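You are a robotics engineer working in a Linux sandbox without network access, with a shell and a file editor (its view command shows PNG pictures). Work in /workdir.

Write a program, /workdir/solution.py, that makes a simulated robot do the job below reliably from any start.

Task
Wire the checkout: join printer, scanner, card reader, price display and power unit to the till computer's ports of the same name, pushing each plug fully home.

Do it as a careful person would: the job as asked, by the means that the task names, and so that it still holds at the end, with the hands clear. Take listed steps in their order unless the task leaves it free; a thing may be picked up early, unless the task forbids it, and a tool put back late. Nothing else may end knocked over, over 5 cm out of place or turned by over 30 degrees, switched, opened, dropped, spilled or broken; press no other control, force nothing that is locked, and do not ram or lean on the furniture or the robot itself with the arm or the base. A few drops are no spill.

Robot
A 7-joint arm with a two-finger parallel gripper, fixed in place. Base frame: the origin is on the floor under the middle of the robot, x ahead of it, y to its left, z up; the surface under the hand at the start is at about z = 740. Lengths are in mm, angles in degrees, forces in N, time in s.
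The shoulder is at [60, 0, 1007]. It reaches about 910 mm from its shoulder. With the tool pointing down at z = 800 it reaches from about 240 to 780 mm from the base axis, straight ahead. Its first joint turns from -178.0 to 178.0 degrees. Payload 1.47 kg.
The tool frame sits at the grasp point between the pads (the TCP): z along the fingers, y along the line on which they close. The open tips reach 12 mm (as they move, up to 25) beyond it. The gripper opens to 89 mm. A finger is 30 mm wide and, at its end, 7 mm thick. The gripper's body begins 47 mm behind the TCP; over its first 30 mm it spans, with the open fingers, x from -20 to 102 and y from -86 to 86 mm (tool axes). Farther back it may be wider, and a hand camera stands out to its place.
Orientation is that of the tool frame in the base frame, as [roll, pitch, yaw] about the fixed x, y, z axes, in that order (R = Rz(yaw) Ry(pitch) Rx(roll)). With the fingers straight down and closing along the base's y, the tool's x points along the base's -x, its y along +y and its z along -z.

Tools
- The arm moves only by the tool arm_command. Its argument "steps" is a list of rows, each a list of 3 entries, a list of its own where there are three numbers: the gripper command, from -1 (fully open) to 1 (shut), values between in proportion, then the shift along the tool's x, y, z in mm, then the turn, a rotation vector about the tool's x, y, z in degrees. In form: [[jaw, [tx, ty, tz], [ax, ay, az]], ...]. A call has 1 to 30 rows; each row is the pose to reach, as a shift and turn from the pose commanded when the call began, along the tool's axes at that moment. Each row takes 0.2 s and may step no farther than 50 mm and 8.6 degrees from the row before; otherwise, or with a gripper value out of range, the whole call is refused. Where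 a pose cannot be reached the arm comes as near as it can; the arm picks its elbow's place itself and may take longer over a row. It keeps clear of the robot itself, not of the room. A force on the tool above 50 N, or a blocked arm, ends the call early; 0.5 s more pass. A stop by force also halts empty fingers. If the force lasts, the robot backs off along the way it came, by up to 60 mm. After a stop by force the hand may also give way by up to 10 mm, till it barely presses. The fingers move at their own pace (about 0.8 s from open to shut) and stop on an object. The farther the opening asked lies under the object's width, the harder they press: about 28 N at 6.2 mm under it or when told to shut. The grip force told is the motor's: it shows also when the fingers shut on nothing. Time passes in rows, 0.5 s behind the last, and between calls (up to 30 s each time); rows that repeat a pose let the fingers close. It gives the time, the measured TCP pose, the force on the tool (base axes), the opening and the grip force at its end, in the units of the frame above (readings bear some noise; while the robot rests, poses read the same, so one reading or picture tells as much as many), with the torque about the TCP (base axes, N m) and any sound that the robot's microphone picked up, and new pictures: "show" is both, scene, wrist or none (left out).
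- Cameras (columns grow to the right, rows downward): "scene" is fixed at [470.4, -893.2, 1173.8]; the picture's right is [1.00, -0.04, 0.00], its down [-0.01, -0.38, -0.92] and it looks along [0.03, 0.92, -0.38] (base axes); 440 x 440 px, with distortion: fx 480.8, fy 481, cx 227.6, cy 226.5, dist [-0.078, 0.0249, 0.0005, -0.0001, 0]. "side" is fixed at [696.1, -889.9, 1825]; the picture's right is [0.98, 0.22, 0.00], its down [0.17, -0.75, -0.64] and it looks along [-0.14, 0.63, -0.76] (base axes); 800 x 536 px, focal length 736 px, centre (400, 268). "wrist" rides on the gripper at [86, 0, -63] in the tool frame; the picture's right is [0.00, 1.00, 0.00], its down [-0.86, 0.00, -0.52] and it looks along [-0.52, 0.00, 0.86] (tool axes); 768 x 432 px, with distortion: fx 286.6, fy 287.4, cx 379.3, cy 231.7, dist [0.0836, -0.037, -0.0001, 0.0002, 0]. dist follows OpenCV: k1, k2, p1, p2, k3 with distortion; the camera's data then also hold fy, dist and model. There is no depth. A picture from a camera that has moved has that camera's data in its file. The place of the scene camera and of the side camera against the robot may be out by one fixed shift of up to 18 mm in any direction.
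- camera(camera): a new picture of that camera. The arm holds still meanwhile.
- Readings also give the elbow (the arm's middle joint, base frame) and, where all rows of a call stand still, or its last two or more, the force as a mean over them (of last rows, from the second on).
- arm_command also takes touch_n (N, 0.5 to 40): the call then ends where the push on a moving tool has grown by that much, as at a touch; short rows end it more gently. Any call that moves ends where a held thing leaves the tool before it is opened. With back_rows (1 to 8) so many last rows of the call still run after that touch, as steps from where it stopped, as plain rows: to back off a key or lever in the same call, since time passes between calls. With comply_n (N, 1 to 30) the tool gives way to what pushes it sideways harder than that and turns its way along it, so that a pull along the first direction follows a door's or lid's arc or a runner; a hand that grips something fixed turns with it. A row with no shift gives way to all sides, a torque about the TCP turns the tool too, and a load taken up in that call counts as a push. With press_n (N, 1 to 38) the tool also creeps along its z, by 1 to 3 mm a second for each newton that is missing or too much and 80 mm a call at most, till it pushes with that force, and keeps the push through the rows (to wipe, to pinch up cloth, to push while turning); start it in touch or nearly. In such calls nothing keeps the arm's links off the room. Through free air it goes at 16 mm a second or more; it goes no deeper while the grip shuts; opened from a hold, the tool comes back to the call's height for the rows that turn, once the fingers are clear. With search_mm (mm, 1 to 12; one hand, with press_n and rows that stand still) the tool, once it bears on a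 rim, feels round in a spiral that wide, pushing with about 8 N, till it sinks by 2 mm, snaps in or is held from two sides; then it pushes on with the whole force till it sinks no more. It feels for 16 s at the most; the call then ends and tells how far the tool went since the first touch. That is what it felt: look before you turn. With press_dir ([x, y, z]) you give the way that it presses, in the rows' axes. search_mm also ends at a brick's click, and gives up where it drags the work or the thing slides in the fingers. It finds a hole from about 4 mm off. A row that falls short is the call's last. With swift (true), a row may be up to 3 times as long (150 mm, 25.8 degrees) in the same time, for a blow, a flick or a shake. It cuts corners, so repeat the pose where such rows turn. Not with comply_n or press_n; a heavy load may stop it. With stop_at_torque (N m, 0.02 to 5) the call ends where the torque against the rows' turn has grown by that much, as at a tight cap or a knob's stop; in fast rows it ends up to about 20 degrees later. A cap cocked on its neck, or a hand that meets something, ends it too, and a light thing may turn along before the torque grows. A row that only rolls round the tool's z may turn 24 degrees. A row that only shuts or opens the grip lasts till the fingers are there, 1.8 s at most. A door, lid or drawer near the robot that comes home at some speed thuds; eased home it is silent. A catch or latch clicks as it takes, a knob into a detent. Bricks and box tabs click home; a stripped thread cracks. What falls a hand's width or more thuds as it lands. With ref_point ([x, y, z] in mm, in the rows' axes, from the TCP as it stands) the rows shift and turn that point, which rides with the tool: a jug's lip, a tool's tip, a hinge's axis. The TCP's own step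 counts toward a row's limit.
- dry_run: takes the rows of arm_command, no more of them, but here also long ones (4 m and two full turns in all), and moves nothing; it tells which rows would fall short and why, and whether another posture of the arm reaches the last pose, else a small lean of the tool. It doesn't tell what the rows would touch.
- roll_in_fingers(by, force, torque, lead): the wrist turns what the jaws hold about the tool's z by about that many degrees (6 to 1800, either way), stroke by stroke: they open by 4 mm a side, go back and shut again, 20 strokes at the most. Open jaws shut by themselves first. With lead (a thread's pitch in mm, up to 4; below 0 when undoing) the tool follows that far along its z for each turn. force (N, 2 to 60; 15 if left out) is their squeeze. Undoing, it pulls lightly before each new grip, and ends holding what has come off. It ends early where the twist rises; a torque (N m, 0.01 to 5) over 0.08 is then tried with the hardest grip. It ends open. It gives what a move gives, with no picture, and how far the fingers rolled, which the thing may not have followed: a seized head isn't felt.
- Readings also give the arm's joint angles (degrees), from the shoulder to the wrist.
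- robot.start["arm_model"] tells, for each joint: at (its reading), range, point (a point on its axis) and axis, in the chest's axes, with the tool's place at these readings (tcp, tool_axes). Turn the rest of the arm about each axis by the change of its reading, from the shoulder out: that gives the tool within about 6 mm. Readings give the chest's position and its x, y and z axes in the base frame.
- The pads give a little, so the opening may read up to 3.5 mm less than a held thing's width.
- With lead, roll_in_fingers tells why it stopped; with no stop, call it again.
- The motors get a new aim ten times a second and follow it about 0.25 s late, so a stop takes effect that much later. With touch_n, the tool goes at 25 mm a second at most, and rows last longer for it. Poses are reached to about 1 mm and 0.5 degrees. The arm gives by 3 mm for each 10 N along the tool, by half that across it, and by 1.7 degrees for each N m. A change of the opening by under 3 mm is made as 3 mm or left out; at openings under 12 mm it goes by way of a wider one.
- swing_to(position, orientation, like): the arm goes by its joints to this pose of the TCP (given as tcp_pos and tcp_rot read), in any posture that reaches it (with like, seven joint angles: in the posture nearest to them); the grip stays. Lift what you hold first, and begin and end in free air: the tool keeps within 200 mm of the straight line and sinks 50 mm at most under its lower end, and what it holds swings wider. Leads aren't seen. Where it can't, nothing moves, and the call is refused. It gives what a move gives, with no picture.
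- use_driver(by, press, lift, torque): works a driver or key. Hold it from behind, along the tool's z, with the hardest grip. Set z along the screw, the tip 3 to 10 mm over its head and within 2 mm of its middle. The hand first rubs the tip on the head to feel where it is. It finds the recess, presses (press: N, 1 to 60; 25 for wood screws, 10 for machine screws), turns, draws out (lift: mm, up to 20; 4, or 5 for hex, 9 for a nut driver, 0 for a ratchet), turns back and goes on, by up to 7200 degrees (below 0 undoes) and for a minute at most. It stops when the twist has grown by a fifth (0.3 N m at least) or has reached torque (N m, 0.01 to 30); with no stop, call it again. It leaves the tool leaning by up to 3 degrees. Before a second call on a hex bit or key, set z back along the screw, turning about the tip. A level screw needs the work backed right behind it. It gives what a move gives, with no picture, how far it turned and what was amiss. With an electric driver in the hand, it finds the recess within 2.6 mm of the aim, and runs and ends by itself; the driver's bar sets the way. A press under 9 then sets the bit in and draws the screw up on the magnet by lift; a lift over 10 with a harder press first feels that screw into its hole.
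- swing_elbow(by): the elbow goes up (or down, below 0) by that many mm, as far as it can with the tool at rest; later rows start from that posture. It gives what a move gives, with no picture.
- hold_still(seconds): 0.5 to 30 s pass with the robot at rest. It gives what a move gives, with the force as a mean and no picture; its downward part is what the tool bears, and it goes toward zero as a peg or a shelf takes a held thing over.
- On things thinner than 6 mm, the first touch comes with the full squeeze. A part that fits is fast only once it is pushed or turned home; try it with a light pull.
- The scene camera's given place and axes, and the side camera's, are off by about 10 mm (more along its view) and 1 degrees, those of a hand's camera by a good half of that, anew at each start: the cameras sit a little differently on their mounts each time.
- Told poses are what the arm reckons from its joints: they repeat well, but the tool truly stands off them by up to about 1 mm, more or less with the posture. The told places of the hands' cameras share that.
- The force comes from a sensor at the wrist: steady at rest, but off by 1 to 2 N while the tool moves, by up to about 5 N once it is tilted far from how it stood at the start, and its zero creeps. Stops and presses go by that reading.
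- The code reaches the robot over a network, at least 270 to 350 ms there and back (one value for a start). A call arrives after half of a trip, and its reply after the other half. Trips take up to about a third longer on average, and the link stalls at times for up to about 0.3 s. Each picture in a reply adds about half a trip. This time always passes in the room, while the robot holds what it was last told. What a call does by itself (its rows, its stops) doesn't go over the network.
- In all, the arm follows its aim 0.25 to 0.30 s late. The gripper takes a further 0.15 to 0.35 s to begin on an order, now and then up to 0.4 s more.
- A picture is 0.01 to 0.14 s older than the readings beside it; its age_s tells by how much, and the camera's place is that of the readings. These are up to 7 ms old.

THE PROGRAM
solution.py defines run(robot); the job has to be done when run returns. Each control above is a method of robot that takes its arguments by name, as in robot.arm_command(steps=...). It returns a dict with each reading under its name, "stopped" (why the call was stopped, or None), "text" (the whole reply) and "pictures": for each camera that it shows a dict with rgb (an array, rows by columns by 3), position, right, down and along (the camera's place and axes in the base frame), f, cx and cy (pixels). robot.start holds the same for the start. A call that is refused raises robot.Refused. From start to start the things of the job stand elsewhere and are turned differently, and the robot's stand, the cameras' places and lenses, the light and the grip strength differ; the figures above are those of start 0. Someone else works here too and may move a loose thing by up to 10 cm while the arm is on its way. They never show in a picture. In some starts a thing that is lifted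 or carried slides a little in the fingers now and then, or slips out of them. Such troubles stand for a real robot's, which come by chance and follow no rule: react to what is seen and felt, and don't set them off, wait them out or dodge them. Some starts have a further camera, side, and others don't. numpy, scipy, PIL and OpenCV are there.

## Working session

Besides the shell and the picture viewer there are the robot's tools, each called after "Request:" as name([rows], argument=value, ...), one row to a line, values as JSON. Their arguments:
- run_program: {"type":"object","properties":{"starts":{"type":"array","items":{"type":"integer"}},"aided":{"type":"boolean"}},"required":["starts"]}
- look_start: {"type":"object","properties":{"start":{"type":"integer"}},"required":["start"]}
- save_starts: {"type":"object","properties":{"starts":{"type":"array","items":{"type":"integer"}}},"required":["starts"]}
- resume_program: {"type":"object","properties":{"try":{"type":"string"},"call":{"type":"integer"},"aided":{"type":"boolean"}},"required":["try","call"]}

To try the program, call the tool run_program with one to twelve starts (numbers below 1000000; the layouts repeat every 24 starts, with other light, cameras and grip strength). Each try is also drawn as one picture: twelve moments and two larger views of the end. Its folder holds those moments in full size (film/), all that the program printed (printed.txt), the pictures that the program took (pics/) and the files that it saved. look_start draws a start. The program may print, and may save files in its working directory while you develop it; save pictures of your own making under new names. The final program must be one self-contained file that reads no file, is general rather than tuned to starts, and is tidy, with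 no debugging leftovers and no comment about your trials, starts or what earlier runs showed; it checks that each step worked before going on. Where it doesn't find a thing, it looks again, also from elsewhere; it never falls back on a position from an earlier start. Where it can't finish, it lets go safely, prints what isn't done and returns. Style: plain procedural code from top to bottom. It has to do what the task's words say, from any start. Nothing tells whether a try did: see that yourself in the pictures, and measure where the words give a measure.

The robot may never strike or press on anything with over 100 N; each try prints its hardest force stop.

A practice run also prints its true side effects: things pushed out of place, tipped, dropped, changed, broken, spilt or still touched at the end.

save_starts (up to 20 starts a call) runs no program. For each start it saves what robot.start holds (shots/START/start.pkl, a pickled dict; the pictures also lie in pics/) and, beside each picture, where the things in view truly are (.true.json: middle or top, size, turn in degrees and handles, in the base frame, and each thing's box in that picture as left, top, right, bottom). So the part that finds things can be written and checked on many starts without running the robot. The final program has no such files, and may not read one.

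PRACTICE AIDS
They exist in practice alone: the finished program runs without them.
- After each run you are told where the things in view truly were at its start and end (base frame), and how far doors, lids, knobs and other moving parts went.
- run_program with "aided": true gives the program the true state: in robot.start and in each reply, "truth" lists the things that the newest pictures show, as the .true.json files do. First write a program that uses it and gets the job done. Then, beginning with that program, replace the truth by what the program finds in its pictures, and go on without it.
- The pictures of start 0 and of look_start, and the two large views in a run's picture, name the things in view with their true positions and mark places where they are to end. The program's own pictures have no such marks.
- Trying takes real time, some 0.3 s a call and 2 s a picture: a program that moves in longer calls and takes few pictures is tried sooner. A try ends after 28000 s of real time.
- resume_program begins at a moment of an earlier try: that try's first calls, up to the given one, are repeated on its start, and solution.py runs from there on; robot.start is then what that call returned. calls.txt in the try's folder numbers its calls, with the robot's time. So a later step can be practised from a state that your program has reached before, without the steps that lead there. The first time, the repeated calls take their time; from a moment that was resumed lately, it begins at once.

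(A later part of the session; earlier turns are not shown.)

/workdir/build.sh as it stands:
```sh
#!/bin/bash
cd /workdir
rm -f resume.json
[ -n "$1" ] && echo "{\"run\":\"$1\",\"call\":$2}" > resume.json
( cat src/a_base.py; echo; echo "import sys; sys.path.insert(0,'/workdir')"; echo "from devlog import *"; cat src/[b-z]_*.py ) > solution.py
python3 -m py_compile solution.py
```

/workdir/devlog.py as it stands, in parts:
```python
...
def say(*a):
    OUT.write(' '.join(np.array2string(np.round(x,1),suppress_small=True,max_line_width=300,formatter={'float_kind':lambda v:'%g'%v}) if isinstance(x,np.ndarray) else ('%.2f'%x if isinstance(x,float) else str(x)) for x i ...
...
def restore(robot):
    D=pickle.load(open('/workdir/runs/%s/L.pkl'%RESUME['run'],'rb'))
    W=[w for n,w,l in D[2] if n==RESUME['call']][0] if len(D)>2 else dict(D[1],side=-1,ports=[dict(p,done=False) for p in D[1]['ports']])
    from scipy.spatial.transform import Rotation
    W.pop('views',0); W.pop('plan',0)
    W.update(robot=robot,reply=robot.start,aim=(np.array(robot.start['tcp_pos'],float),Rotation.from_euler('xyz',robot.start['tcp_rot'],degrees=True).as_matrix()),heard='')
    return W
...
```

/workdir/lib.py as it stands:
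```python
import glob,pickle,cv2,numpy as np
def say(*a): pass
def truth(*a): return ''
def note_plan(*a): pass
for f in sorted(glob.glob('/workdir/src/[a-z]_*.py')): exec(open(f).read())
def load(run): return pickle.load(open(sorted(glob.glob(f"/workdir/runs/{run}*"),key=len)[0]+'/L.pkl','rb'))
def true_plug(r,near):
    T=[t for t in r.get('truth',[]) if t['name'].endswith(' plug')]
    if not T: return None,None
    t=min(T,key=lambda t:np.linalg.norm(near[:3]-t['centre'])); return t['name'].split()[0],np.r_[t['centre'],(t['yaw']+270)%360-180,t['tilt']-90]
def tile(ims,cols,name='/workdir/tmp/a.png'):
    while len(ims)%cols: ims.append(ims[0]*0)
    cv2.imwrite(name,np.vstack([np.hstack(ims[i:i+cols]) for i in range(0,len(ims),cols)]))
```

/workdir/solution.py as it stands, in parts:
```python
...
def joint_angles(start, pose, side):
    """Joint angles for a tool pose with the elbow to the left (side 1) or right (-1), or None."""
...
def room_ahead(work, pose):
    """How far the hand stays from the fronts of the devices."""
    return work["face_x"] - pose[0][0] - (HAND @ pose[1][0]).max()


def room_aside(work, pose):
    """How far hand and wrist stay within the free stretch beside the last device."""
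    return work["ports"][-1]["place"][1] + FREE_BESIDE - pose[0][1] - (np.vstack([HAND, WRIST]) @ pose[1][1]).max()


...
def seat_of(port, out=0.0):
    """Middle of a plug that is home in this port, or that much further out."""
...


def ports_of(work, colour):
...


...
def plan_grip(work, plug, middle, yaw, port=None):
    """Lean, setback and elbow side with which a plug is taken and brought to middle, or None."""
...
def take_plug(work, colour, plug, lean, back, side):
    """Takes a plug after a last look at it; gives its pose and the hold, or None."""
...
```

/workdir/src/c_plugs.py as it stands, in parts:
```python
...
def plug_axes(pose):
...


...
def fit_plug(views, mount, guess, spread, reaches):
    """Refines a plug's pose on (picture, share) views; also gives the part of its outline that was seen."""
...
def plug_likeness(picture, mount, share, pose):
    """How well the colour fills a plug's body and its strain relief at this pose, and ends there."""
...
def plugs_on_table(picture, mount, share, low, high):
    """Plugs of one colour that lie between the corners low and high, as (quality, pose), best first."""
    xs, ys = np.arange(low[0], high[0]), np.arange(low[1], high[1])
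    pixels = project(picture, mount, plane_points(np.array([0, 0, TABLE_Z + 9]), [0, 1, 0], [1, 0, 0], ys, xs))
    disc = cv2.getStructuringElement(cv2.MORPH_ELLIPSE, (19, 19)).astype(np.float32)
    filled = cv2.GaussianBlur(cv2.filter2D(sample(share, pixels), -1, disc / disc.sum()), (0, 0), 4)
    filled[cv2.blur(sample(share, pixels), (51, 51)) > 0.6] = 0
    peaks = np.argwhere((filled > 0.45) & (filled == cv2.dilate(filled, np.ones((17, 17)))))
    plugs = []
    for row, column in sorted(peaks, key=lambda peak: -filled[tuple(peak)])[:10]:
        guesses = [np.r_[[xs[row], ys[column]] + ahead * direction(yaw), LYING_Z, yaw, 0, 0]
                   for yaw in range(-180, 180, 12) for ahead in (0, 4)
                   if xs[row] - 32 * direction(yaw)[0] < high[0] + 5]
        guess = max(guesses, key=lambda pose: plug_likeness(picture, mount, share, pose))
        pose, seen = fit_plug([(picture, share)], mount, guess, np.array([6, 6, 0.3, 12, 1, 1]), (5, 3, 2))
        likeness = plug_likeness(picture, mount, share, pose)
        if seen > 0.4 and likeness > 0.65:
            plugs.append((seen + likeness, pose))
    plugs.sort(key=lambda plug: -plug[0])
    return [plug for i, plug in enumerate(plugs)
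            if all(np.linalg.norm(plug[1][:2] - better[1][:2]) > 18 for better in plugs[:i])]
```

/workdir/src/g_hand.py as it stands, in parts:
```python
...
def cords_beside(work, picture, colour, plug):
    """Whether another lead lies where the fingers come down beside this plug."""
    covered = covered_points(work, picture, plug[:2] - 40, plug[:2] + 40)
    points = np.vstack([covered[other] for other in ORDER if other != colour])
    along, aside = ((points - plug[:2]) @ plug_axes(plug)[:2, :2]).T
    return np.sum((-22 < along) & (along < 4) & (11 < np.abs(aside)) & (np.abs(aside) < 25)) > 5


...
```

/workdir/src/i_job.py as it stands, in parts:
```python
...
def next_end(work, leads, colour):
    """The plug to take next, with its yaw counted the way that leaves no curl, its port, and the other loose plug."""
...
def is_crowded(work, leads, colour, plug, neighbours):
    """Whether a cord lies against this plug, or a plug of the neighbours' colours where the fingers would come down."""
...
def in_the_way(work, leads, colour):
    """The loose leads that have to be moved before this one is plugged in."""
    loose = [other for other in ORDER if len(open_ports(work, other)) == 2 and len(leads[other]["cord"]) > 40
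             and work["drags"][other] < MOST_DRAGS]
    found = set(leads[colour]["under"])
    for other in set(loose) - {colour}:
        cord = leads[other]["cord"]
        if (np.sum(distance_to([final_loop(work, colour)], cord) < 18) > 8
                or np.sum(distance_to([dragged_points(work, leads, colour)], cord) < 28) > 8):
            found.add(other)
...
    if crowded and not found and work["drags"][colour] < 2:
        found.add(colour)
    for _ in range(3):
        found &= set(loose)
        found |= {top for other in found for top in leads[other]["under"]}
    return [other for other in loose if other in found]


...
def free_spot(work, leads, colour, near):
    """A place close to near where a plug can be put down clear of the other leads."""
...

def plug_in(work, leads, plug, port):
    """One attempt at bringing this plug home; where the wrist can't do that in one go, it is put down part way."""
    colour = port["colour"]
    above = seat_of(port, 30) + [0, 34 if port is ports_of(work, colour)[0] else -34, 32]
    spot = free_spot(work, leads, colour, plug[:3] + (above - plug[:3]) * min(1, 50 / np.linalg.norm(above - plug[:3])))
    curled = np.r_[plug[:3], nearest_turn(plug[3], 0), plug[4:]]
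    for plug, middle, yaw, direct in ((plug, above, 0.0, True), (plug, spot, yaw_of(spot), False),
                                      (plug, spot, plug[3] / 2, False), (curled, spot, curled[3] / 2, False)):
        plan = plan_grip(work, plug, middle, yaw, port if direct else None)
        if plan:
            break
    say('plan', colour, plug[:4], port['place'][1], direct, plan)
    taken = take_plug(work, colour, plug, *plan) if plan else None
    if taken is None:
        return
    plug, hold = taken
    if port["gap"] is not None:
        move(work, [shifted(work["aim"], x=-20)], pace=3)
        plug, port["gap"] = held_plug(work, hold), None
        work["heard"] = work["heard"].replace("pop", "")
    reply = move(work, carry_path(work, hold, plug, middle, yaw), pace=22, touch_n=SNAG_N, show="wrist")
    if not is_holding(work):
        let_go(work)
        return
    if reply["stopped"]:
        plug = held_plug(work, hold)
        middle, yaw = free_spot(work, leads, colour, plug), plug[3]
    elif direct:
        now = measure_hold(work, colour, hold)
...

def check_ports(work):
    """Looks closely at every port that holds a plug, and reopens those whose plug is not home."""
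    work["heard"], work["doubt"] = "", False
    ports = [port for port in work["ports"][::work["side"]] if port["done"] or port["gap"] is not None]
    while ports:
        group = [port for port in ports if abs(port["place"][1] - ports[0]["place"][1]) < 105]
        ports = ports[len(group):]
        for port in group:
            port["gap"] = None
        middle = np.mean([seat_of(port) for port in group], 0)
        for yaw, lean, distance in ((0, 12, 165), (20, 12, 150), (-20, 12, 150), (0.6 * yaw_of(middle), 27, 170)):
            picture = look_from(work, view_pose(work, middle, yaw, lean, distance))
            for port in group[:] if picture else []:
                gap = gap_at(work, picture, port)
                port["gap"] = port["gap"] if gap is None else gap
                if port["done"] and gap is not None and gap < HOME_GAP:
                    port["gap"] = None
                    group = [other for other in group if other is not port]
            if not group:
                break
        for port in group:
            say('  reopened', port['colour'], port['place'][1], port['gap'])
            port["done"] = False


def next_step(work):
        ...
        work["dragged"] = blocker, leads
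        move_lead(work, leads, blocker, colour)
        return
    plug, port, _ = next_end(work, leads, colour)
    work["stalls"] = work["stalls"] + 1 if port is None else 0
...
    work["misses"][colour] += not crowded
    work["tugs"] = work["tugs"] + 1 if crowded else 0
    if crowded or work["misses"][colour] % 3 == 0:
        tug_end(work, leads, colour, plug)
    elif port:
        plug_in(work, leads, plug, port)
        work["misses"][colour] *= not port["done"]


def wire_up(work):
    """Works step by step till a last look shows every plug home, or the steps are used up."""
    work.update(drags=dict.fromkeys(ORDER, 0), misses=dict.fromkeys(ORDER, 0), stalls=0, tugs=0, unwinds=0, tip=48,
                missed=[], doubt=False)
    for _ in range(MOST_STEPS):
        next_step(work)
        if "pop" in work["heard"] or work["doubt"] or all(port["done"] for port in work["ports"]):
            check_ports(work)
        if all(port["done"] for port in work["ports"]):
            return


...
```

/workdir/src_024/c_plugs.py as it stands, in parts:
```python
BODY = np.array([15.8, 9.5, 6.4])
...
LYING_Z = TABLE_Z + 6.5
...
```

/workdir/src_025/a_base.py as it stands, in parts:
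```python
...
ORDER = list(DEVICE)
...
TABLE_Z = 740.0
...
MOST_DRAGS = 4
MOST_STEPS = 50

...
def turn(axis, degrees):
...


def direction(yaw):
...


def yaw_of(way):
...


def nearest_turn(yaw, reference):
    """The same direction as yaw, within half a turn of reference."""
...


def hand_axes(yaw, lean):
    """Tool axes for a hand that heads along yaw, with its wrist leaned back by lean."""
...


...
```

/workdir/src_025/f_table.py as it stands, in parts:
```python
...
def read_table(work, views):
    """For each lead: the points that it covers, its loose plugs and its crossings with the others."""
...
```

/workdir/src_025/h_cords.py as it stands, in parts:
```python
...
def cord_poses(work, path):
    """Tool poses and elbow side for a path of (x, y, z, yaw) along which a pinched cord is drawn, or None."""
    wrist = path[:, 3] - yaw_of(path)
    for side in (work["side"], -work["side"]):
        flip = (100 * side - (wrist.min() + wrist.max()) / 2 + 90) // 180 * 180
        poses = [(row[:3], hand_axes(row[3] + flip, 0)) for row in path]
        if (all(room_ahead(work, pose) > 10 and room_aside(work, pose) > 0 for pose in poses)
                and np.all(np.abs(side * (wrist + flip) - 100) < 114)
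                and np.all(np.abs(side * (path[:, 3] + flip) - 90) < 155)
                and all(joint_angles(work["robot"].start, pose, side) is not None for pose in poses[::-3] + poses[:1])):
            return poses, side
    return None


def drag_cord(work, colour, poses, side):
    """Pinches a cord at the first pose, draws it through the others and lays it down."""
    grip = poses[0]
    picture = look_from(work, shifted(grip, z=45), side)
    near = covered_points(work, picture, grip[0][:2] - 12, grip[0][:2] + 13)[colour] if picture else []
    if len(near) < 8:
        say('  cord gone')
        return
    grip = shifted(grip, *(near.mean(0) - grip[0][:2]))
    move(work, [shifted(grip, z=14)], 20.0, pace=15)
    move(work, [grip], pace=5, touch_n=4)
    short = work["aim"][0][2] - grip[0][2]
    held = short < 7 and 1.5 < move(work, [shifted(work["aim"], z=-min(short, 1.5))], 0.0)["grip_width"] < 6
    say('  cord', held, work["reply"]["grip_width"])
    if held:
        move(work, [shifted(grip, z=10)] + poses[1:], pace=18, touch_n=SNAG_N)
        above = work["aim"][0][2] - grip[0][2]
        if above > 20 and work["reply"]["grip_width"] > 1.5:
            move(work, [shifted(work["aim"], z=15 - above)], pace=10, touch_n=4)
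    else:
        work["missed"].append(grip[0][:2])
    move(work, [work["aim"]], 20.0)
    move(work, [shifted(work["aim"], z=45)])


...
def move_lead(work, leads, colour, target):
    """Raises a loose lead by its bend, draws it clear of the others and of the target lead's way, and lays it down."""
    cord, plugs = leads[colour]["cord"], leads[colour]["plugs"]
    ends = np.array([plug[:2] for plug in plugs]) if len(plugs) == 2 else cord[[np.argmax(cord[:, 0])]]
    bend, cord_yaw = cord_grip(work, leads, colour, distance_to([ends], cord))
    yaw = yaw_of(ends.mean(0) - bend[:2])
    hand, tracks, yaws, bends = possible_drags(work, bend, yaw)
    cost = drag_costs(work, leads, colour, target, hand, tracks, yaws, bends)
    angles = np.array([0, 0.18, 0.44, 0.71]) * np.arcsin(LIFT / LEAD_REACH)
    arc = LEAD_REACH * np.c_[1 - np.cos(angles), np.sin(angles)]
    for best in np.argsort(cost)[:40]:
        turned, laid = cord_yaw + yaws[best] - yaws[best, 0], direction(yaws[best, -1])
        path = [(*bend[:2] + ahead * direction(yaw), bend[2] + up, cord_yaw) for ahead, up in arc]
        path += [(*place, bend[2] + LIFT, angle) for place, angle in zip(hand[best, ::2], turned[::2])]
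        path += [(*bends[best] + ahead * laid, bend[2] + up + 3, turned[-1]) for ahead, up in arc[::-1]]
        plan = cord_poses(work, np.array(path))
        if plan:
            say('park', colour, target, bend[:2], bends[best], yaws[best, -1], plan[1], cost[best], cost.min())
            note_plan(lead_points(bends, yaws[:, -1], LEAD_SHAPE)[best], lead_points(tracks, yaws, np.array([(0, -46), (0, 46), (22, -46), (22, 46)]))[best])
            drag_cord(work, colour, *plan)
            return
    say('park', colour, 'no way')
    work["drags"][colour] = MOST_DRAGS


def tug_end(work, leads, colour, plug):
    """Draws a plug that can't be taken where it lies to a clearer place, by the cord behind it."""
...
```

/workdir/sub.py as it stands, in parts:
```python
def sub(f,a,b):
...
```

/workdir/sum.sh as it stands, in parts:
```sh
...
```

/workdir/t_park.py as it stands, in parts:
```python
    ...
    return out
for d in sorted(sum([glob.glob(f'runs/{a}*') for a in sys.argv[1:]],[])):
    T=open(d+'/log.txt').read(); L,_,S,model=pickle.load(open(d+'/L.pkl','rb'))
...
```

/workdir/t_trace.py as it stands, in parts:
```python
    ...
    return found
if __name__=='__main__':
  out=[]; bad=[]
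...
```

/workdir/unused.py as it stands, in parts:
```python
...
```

View /workdir/tmp/a.png

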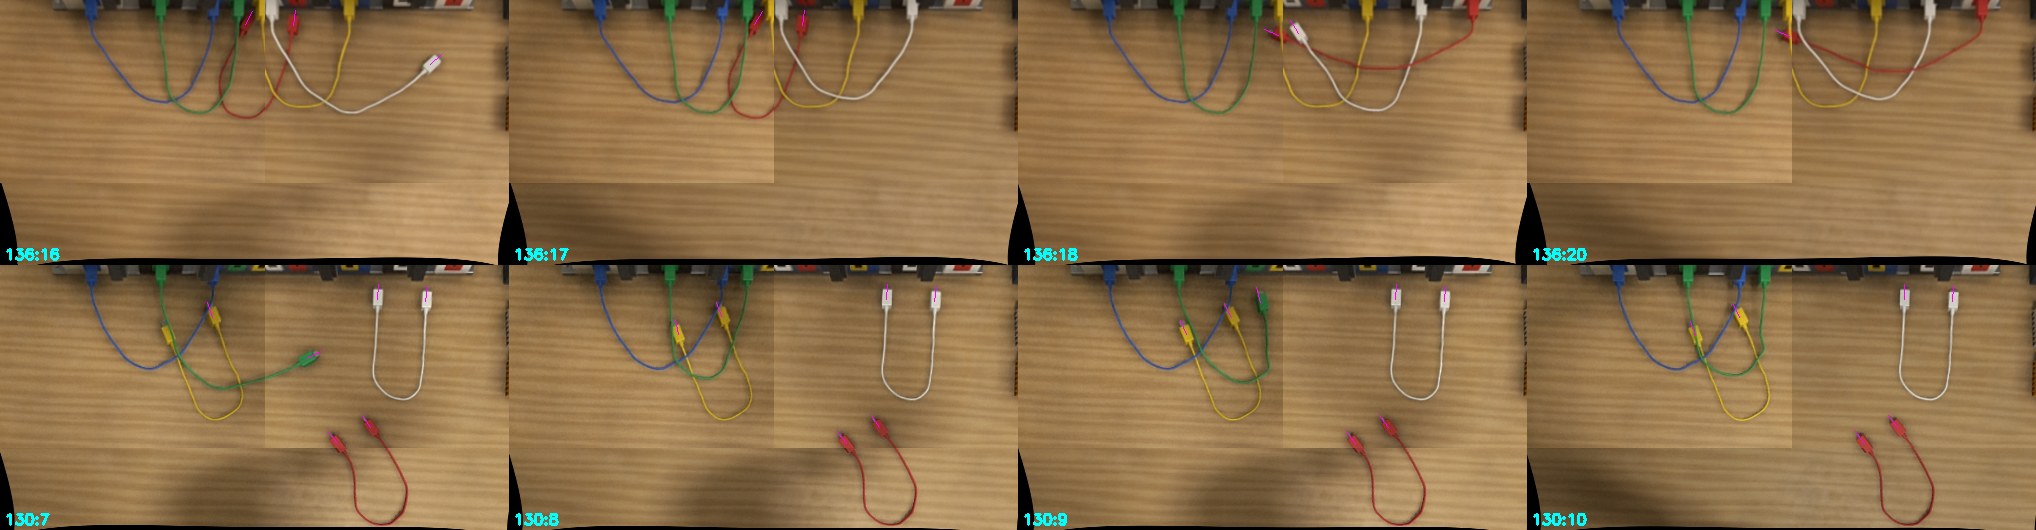

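```bash
cd /workdir && python3 - <<'E'
from sub import sub
sub('h_cords.py','''        poses = [(row[:3], hand_axes(row[3] + flip, 0)) for row in path]
        if (all(room_ahead(work, pose) > 10 and room_aside(work, pose) > 0 for pose in poses)
                and np.all(np.abs(side * (wrist + flip) - 100) < 114)
                and np.all(np.abs(side * (path[:, 3] + flip) - 90) < 155)
                and all(joint_angles(work["robot"].start, pose, side) is not None for pose in poses[::-3] + poses[:1])):
            return poses, side
''','''        if np.abs(side * (wrist + flip) - 100).max() > 114 or np.abs(side * (path[:, 3] + flip) - 90).max() > 155:
            continue
        poses = [(row[:3], hand_axes(row[3] + flip, 0)) for row in path]
        if (all(room_ahead(work, pose) > 10 and room_aside(work, pose) > 0 for pose in poses)
                and all(joint_angles(work["robot"].start, pose, side) is not None for pose in poses[::-3] + poses[:1])):
            return poses, side
''')
sub('h_cords.py','np.argsort(cost)[:40]','np.argsort(cost)[:500]')
sub('h_cords.py','''    work["drags"][colour] = MOST_DRAGS
''','''    work["missed"].append(bend[:2])
''')
sub('h_cords.py','''        say('  cord gone')
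        return
''','''        say('  cord gone')
        work["missed"].append(grip[0][:2])
        return
''')
sub('h_cords.py','''            drag_cord(work, colour, *plan)
            return


def wound_ends''','''            drag_cord(work, colour, *plan)
            return
    work["missed"].append(grip[:2])


def wound_ends''')
sub('i_job.py','''    if crowded and not found and work["drags"][colour] < 2:
        found.add(colour)
''','''    if (crowded or found) and not found & set(loose) and work["drags"][colour] < MOST_DRAGS - 1:
        found.add(colour)
''')
sub('i_job.py','''    """The loose leads that have to be moved before this one is plugged in."""''','''    """The loose leads that have to be moved before this one is plugged in; itself, if it is hemmed in or buried."""''')
s=open('src/i_job.py').read()
i,j=s.index('def plug_in('),s.index("    plug, hold = taken\n    if port[\"gap\"]")
s=s[:i]+'''def plan_carry(work, leads, plug, port):
    """How to bring a plug to its port or, where the wrist can't do that in one go, part of the way; or None."""
    above = seat_of(port, 30) + [0, 34 if port is ports_of(work, port["colour"])[0] else -34, 32]
    way = above - plug[:3]
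    spot = free_spot(work, leads, port["colour"], plug[:3] + way * min(1, 50 / np.linalg.norm(way)))
    curled = np.r_[plug[:3], nearest_turn(plug[3], 0), plug[4:]]
    for taken, middle, yaw, direct in ((plug, above, 0.0, True), (plug, spot, yaw_of(spot), False),
                                       (plug, spot, plug[3] / 2, False), (curled, spot, curled[3] / 2, False)):
        grip = plan_grip(work, taken, middle, yaw, port if direct else None)
        if grip:
            say('plan', port['colour'], taken[:4], port['place'][1], direct, grip)
            return taken, grip, middle, yaw, direct
    say('  no plan', plug[:4])
    return None


def plug_in(work, leads, port, plug, grip, middle, yaw, direct):
    """Takes a plug and carries it to middle; then pushes it home if the way is direct, and else puts it down."""
    colour = port["colour"]
    taken = take_plug(work, colour, plug, *grip)
    if taken is None:
        return
'''+s[j:]
open('src/i_job.py','w').write(s)
sub('i_job.py','''        if port["gap"] is not None:
            plug_in(work, leads, np.r_[seat_of(port, port["gap"]), 0, 0, 0], port)
            work["doubt"] |= port["gap"] is not None
            return
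''','''        plan = port["gap"] is not None and plan_carry(work, leads, np.r_[seat_of(port, port["gap"]), 0, 0, 0], port)
        if plan:
            plug_in(work, leads, port, *plan)
            work["doubt"] |= port["gap"] is not None
            return
''')
sub('i_job.py','''    if crowded or work["misses"][colour] % 3 == 0:
        tug_end(work, leads, colour, plug)
    elif port:
        plug_in(work, leads, plug, port)
        work["misses"][colour] *= not port["done"]
''','''    tug_due = crowded or work["misses"][colour] % 3 == 0
    plan = plan_carry(work, leads, plug, port) if port and not tug_due else None
    if plan:
        plug_in(work, leads, port, *plan)
        work["misses"][colour] *= not port["done"]
    elif port or tug_due:
        tug_end(work, leads, colour, plug)
''')
sub('a_base.py','MOST_STEPS = 50','MOST_STEPS = 60')
E
./final.sh; python3 unused.py; awk 'length>120' solution.py; ./build.sh; sed -n '/^def in_the_way/,/^def free_spot/p;/^def next_step/,/^def wire_up/p' src/i_job.py; grep -n 'calls\|call' runs/026_start129/log.txt | sed -n '13,15p' | cut -c1-40
```

```text
unused ['run']
def in_the_way(work, leads, colour):
    """The loose leads that have to be moved before this one is plugged in; itself, if it is hemmed in or buried."""
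    loose = [other for other in ORDER if len(open_ports(work, other)) == 2 and len(leads[other]["cord"]) > 40
             and work["drags"][other] < MOST_DRAGS]
    found = set(leads[colour]["under"])
    for other in set(loose) - {colour}:
        cord = leads[other]["cord"]
        if (np.sum(distance_to([final_loop(work, colour)], cord) < 18) > 8
                or np.sum(distance_to([dragged_points(work, leads, colour)], cord) < 28) > 8):
            found.add(other)
    crowded = any(is_crowded(work, leads, colour, plug, set(ORDER) - {colour}) for plug in leads[colour]["plugs"])
    if (crowded or found) and not found & set(loose) and work["drags"][colour] < MOST_DRAGS - 1:
        found.add(colour)
    for _ in range(3):
        found &= set(loose)
        found |= {top for other in found for top in leads[other]["under"]}
    return [other for other in loose if other in found]


def next_lead(work, leads):
    """The next lead in the job's order, passing over one that is stuck, and the lead to be moved first, if any."""
    colour = min((name for name in ORDER if open_ports(work, name)), key=lambda name: work["misses"][name] // 8)
    blockers = in_the_way(work, leads, colour)
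    return colour, min(blockers, default=None, key=lambda other: (
        len(set(leads[other]["under"]) & set(blockers)), work["drags"][other], leads[other]["cord"][:, 0].min()))


def free_spot(work, leads, colour, near):
def next_step(work):
    """Looks at the table and does the one thing that is due: clears the way, or works on one end of a lead."""
    views = table_pictures(work, (0, 90, -90)[work["stalls"] % 3])
    if not views:
        work["stalls"] += 1
        return
    leads = read_table(work, views)
    note_step(work, leads, views)
    for port in work["ports"]:
        plan = port["gap"] is not None and plan_carry(work, leads, np.r_[seat_of(port, port["gap"]), 0, 0, 0], port)
        if plan:
            plug_in(work, leads, port, *plan)
            work["doubt"] |= port["gap"] is not None
            return
    note_snag(work, leads)
    wound = wound_ends(work, leads)
    if wound and work["unwinds"] < 3:
        work["unwinds"] += 1
        unwind(work, leads, *wound[0])
        return
    colour, blocker = next_lead(work, leads)
    if blocker:
        work["drags"][blocker] += 1
        work["dragged"] = blocker, leads
        move_lead(work, leads, blocker, colour)
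        return
    plug, port, _ = next_end(work, leads, colour)
    work["stalls"] = work["stalls"] + 1 if port is None else 0
    crowded = port is not None and work["tugs"] < 2 and is_crowded(work, leads, colour, plug, ORDER)
    work["misses"][colour] += not crowded
    work["tugs"] = work["tugs"] + 1 if crowded else 0
    tug_due = crowded or work["misses"][colour] % 3 == 0
    plan = plan_carry(work, leads, plug, port) if port and not tug_due else None
    if plan:
        plug_in(work, leads, port, *plan)
        work["misses"][colour] *= not port["done"]
    elif port or tug_due:
        tug_end(work, leads, colour, plug)


def wire_up(work):
122:== step 14 call 270 r:(662,105,6)(66
172:== step 15 call 330 w:(661,-287,84) 
174:== step 16 call 336 w:(661,-287,84) 
```

```bash
cd /workdir && sed -i "s/    W.pop('views',0); W.pop('plan',0)/    W.pop('views',0); W.pop('plan',0); W['drags']=dict.fromkeys(W['drags'],0)/" devlog.py && ./build.sh 026_start129 270 && cat resume.json
```

```text
{"run":"026_start129","call":270}
```

Request:
resume_program(try="026_start129", call=270)

```text
start 129: the program ran to its end; ended at 978 s after 109 calls; force stops 0; side effects: none; picture: runs/027_start129/film.png
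truly, at the start (base frame, mm): blue lead middle [478.0, 312.0, 743.0]; blue plug middle [607.0, 311.0, 746.0], turned -112.0 degrees; blue plug middle [570.0, 222.0, 747.0], turned -113.0 degrees; green lead middle [553.0, -70.0, 743.0]; green plug middle [674.0, -35.0, 746.0], turned -98.0 degrees; green plug middle [661.0, -130.0, 746.0], turned -98.0 degrees; yellow lead middle [530.0, 194.0, 743.0]; yellow plug middle [649.0, 246.0, 746.0], turned -88.0 degrees; yellow plug middle [652.0, 150.0, 746.0], turned -88.0 degrees; white lead middle [449.0, -109.0, 743.0]; white plug middle [577.0, -114.0, 746.0], turned -114.0 degrees; white plug middle [538.0, -201.0, 746.0], turned -114.0 degrees; red lead middle [542.0, 54.0, 743.0]; red plug middle [660.0, 105.0, 746.0], turned -89.0 degrees; red plug middle [662.0, 9.0, 746.0], turned -89.0 degrees
truly, at the end (base frame, mm): blue lead middle [591.0, 275.0, 752.0]; blue plug middle [696.0, 385.0, 770.0], turned -89.0 degrees; blue plug middle [696.0, 158.0, 770.0], turned -91.0 degrees; green lead middle [586.0, 170.0, 752.0]; green plug middle [696.0, 255.0, 771.0], turned -90.0 degrees; green plug middle [696.0, 112.0, 771.0], turned -90.0 degrees; yellow lead middle [586.0, -26.0, 751.0]; yellow plug middle [698.0, 65.0, 770.0], turned -90.0 degrees; yellow plug middle [698.0, -125.0, 770.0], turned -90.0 degrees; white lead middle [593.0, -102.0, 753.0]; white plug middle [695.0, 19.0, 771.0], turned -90.0 degrees; white plug middle [696.0, -225.0, 771.0], turned -91.0 degrees; red lead middle [607.0, -176.0, 754.0]; red plug middle [697.0, -27.0, 770.0], turned -90.0 degrees; red plug middle [697.0, -322.0, 770.0], turned -90.0 degrees
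```

```bash
cd /workdir && ./build.sh 026_start129 330
```

```text
(no output)
```

Request:
resume_program(try="026_start129", call=330)

```text
start 129: the program ran to its end; ended at 1839 s after 519 calls; force stops 0; side effects: none; picture: runs/028_start129/film.png
truly, at the start (base frame, mm): blue lead middle [478.0, 312.0, 743.0]; blue plug middle [607.0, 311.0, 746.0], turned -112.0 degrees; blue plug middle [570.0, 222.0, 747.0], turned -113.0 degrees; green lead middle [553.0, -70.0, 743.0]; green plug middle [674.0, -35.0, 746.0], turned -98.0 degrees; green plug middle [661.0, -130.0, 746.0], turned -98.0 degrees; yellow lead middle [530.0, 194.0, 743.0]; yellow plug middle [649.0, 246.0, 746.0], turned -88.0 degrees; yellow plug middle [652.0, 150.0, 746.0], turned -88.0 degrees; white lead middle [449.0, -109.0, 743.0]; white plug middle [577.0, -114.0, 746.0], turned -114.0 degrees; white plug middle [538.0, -201.0, 746.0], turned -114.0 degrees; red lead middle [542.0, 54.0, 743.0]; red plug middle [660.0, 105.0, 746.0], turned -89.0 degrees; red plug middle [662.0, 9.0, 746.0], turned -89.0 degrees
truly, at the end (base frame, mm): blue lead middle [591.0, 275.0, 752.0]; blue plug middle [696.0, 385.0, 770.0], turned -89.0 degrees; blue plug middle [696.0, 158.0, 770.0], turned -90.0 degrees; green lead middle [588.0, 164.0, 752.0]; green plug middle [696.0, 255.0, 771.0], turned -89.0 degrees; green plug middle [696.0, 111.0, 771.0], turned -90.0 degrees; yellow lead middle [586.0, -28.0, 750.0]; yellow plug middle [698.0, 65.0, 770.0], turned -90.0 degrees; yellow plug middle [698.0, -125.0, 770.0], turned -90.0 degrees; white lead middle [635.0, -110.0, 763.0]; white plug middle [666.0, 34.0, 755.0], turned -37.0 degrees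; white plug middle [696.0, -224.0, 769.0], turned -93.0 degrees; red lead middle [611.0, -166.0, 753.0]; red plug middle [696.0, -27.0, 769.0], turned -88.0 degrees; red plug middle [696.0, -322.0, 770.0], turned -90.0 degrees
```

```bash
cd /workdir && ls runs | tail -3; ./sum.sh 027_ 028_ | cut -c1-1500
```

```text
026_start148
027_start129
028_start129
## 027_start129
[1] park-rr [2] [3] [4] tug-r [5] park-rr [6] r>-322 [7] r>-26 end calls 109 clock 977.50 real 1005 cpu 7 done rwyrwygbgb 

## 028_start129
[1] park-rw cord False 7.70 [2] park-rw [3] no plan [664.5 -276 746.5 83] tug-w [4] w>19 lay flat -48 [5] tug-w [6] [7] [8] tug-w [9] [10] [11] r>-322 [12] r>-26 [13] tug-w [14] [15] w>19 [16] tug-w cord gone [17] [18] w>19 [19] tug-w [20] w>19 [21] w>19 [22] tug-w [23] [24] [25] tug-w [26] [27] [28] tug-w [29] [30] [31] [32] [33] [34] [35] [36] [37] tug-w [38] [39] [40] tug-w [41] [42] [43] no plan [672.9 38 746.5 154.1] [44] [45] [46] no plan [673.1 37.9 746.5 153.7] [47] [48] [49] [50] [51] [52] no plan [672.7 37.9 746.5 154.1] [53] [54] [55] no plan [673.1 38.3 746.5 153.8] [56] [57] [58] [59] [60] end calls 519 clock 1838.80 real 910 cpu 82 done rwyr-ygbgb 
```

```bash
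cd /workdir && python3 maps.py 0.5 4 027_start129:2,4,5,6 028_start129:3,4,5,8,9,13,15,18,21,22,25,43
```

```text
(no output)
```

View /workdir/tmp/a.png

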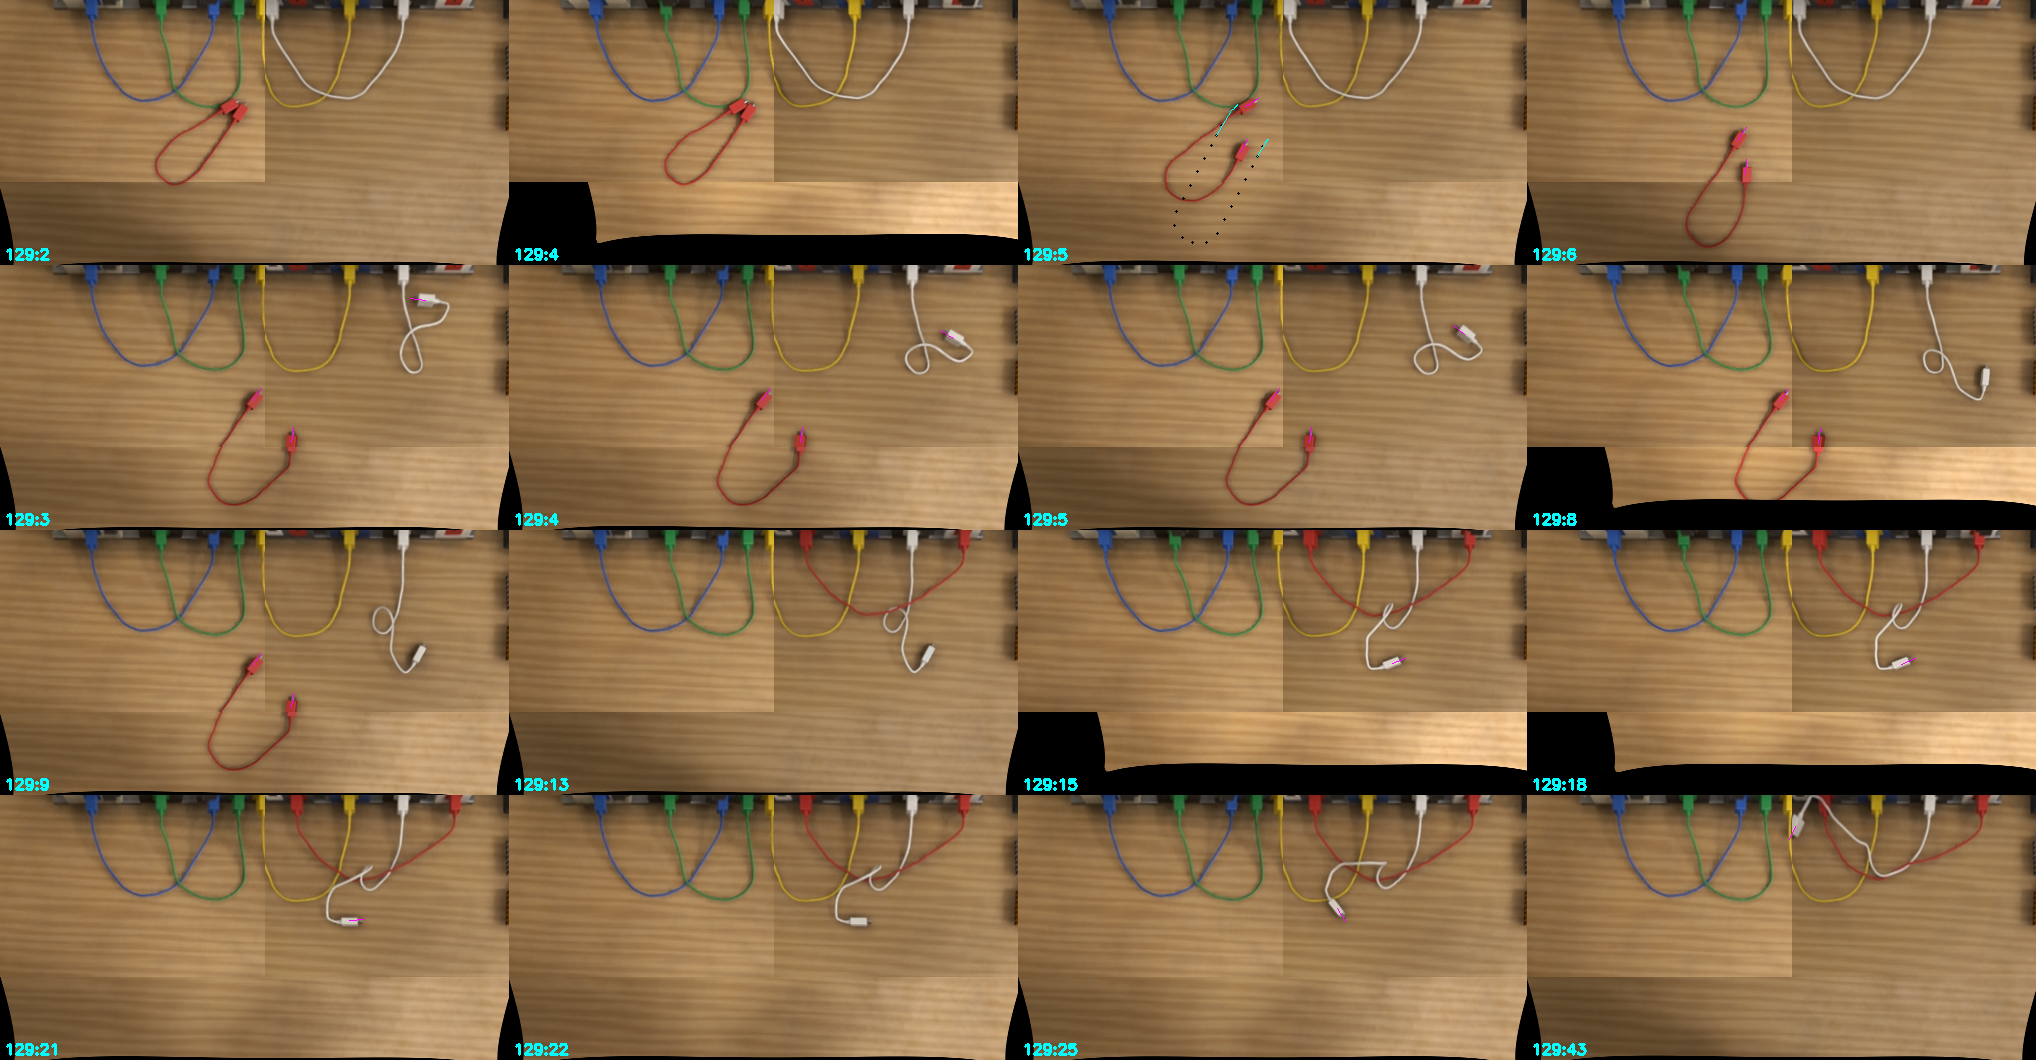

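```bash
cd /workdir && python3 - <<'E'
from sub import sub
sub('c_plugs.py','''        guesses = [np.r_[[xs[row], ys[column]] + ahead * direction(yaw), LYING_Z, yaw, 0, 0]
                   for yaw in range(-180, 180, 12) for ahead in (0, 4)
                   if xs[row] - 32 * direction(yaw)[0] < high[0] + 5]
        guess = max(guesses, key=lambda pose: plug_likeness(picture, mount, share, pose))
        pose, seen = fit_plug([(picture, share)], mount, guess, np.array([6, 6, 0.3, 12, 1, 1]), (5, 3, 2))
        likeness = plug_likeness(picture, mount, share, pose)
        if seen > 0.4 and likeness > 0.65:
            plugs.append((seen + likeness, pose))
''','''        for height, roll, doubt in ((LYING_Z, 0, 0.0), (TABLE_Z + BODY[1], 90, 0.3)):
            guesses = [np.r_[[xs[row], ys[column]] + ahead * direction(yaw), height, yaw, 0, roll]
                       for yaw in range(-180, 180, 12) for ahead in (0, 4)
                       if xs[row] - 32 * direction(yaw)[0] < high[0] + 5]
            guess = max(guesses, key=lambda pose: plug_likeness(picture, mount, share, pose))
            pose, seen = fit_plug([(picture, share)], mount, guess, np.array([6, 6, 0.3, 12, 1, 1]), (5, 3, 2))
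            likeness = plug_likeness(picture, mount, share, pose)
            if seen > 0.4 and likeness > 0.65:
                plugs.append((seen + likeness - doubt, pose))
            if seen + likeness > 2.1:
                break
''')
sub('c_plugs.py','''    """Plugs of one colour that lie between the corners low and high, as (quality, pose), best first."""''','''    """Plugs of one colour that lie flat or on edge between the corners low and high, as (quality, pose), best first."""''')
sub('g_hand.py','@ plug_axes(plug)[:2, :2]).T','@ turn("z", plug[3])[:2, :2]).T')
sub('i_job.py','@ plug_axes(plug)[:2, :2]).T','@ turn("z", plug[3])[:2, :2]).T')
s=open('src/i_job.py').read()
i,j=s.index("    plug, port, _ = next_end(work, leads, colour)\n    work[\"stalls\"]"),s.index('def wire_up')
s=s[:i]+'''    work_on_end(work, leads, colour)


'''+s[j:]
i=s.index('def check_ports')
s=s[:i]+'''def work_on_end(work, leads, colour):
    """Tries the next plug of a lead; one that is crowded, or stays unseen or untaken, is first tugged elsewhere."""
    plug, port, _ = next_end(work, leads, colour)
    work["stalls"] = 0 if port else work["stalls"] + 1
    work["misses"][colour] += 1
    work["tries"] += 1
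    if port is None and work["tries"] < 3:
        return
    crowded = port and work["tugs"] < 2 and is_crowded(work, leads, colour, plug, ORDER)
    plan = port and not crowded and work["tries"] < 4 and plan_carry(work, leads, plug, port)
    if not plan:
        work["tugs"], work["tries"] = work["tugs"] + 1, 0
        tug_end(work, leads, colour, plug)
        return
    plug_in(work, leads, port, *plan)
    work["tugs"] = 0
    if port["done"]:
        work["misses"][colour] = work["tries"] = 0


'''+s[i:]
open('src/i_job.py','w').write(s)
sub('i_job.py','''stalls=0, tugs=0, unwinds=0, tip=48,
                missed=[], doubt=False)''','''stalls=0, tries=0, tugs=0,
                unwinds=0, tip=48, missed=[], doubt=False)''')
sub('i_job.py','work["misses"][name] // 8','work["misses"][name] // 16')
E
cat > t_edge.py <<'E'
from lib import *
import sys,time
from multiprocessing import Pool
def one(d):
    S=pickle.load(open(d+'/L.pkl','rb'))[2]; out=[]; t=time.time()
    for k,(n,work,leads) in enumerate(S,1):
        if not leads or k>26: continue
        new=read_table(work,work['views'])
        for c in ORDER:
            a,b=leads[c]['plugs'],new[c]['plugs']
            if len(a)!=len(b) or any(p[5]>45 for p in b): out.append('%s:%d %s %s -> %s'%(d[5:],k,c[0],[p[[0,1,3]].round().tolist() for p in a],[p[[0,1,3,5]].round().tolist() for p in b]))
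    return out
if __name__=='__main__':
    D=sorted(sum([glob.glob(f'runs/{a}*') for a in sys.argv[1:]],[]))
    for o in Pool(6).map(one,D): 
        for l in o: print(l.replace('.0',''))
E
nproc; time OMP_NUM_THREADS=1 python3 t_edge.py 028_ 027_ 026_ 025_ 024_ | head -70
```

```text
2
Still running in the background as job /tmp/bash_jobs.1000/4c63d2ef39f8 (pid 9331).
```

```bash
cat /tmp/bash_jobs.1000/4c63d2ef39f8/stdout | tail -60; cat /tmp/bash_jobs.1000/4c63d2ef39f8/rc; cd /workdir; ls; cat build.sh final.sh; wc -l src/*
```

```text
2
__pycache__
brief.sh
build.sh
dev.py
devlog.py
exp.py
final.sh
ik0.py
last.sh
lib.py
lib0.py
maps.py
mkcache.py
mksurv.py
mont.py
pics
resume.json
runs
scn.py
shots
solution.py
src
src_017
src_018
src_019
src_020
src_021
src_021b
src_023
src_024
src_025
start0
sub.py
sum.sh
t_all.py
t_col.py
t_cords.py
t_cross.py
t_edge.py
t_err.py
t_find.py
t_fing.py
t_fit.py
t_gap.py
t_hold.py
t_ins.py
t_j.py
t_lay.py
t_map.py
t_over.py
t_park.py
t_pics.py
t_plan.py
t_ports.py
t_push.py
t_sh.py
t_share.py
t_surv.py
t_surv2.py
t_surv3.py
t_surv4.py
t_sv.py
t_tall.py
t_tr2.py
t_trace.py
t_unw.py
t_zoom.py
t_zoom2.py
tmp
unused.py
#!/bin/bash
cd /workdir
rm -f resume.json
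[ -n "$1" ] && echo "{\"run\":\"$1\",\"call\":$2}" > resume.json
( cat src/a_base.py; echo; echo "import sys; sys.path.insert(0,'/workdir')"; echo "from devlog import *"; cat src/[b-z]_*.py ) > solution.py
python3 -m py_compile solution.py
#!/bin/bash
cd /workdir; rm -f resume.json
cat src/[a-z]_*.py | grep -v -E '^\s*(say|note_plan|note_step)\(|#dev$' > solution.py
python3 -m py_compile solution.py && grep -n -E 'say|truth|RESUME|SEAT|Spy|note_(plan|step|ports)' solution.py
  127 src/a_base.py
   69 src/b_ports.py
  147 src/c_plugs.py
  189 src/d_motion.py
  109 src/e_survey.py
  185 src/f_table.py
  196 src/g_hand.py
  208 src/h_cords.py
  268 src/i_job.py
 1498 totalcat: /tmp/bash_jobs.1000/4c63d2ef39f8/rc: No such file or directory
```

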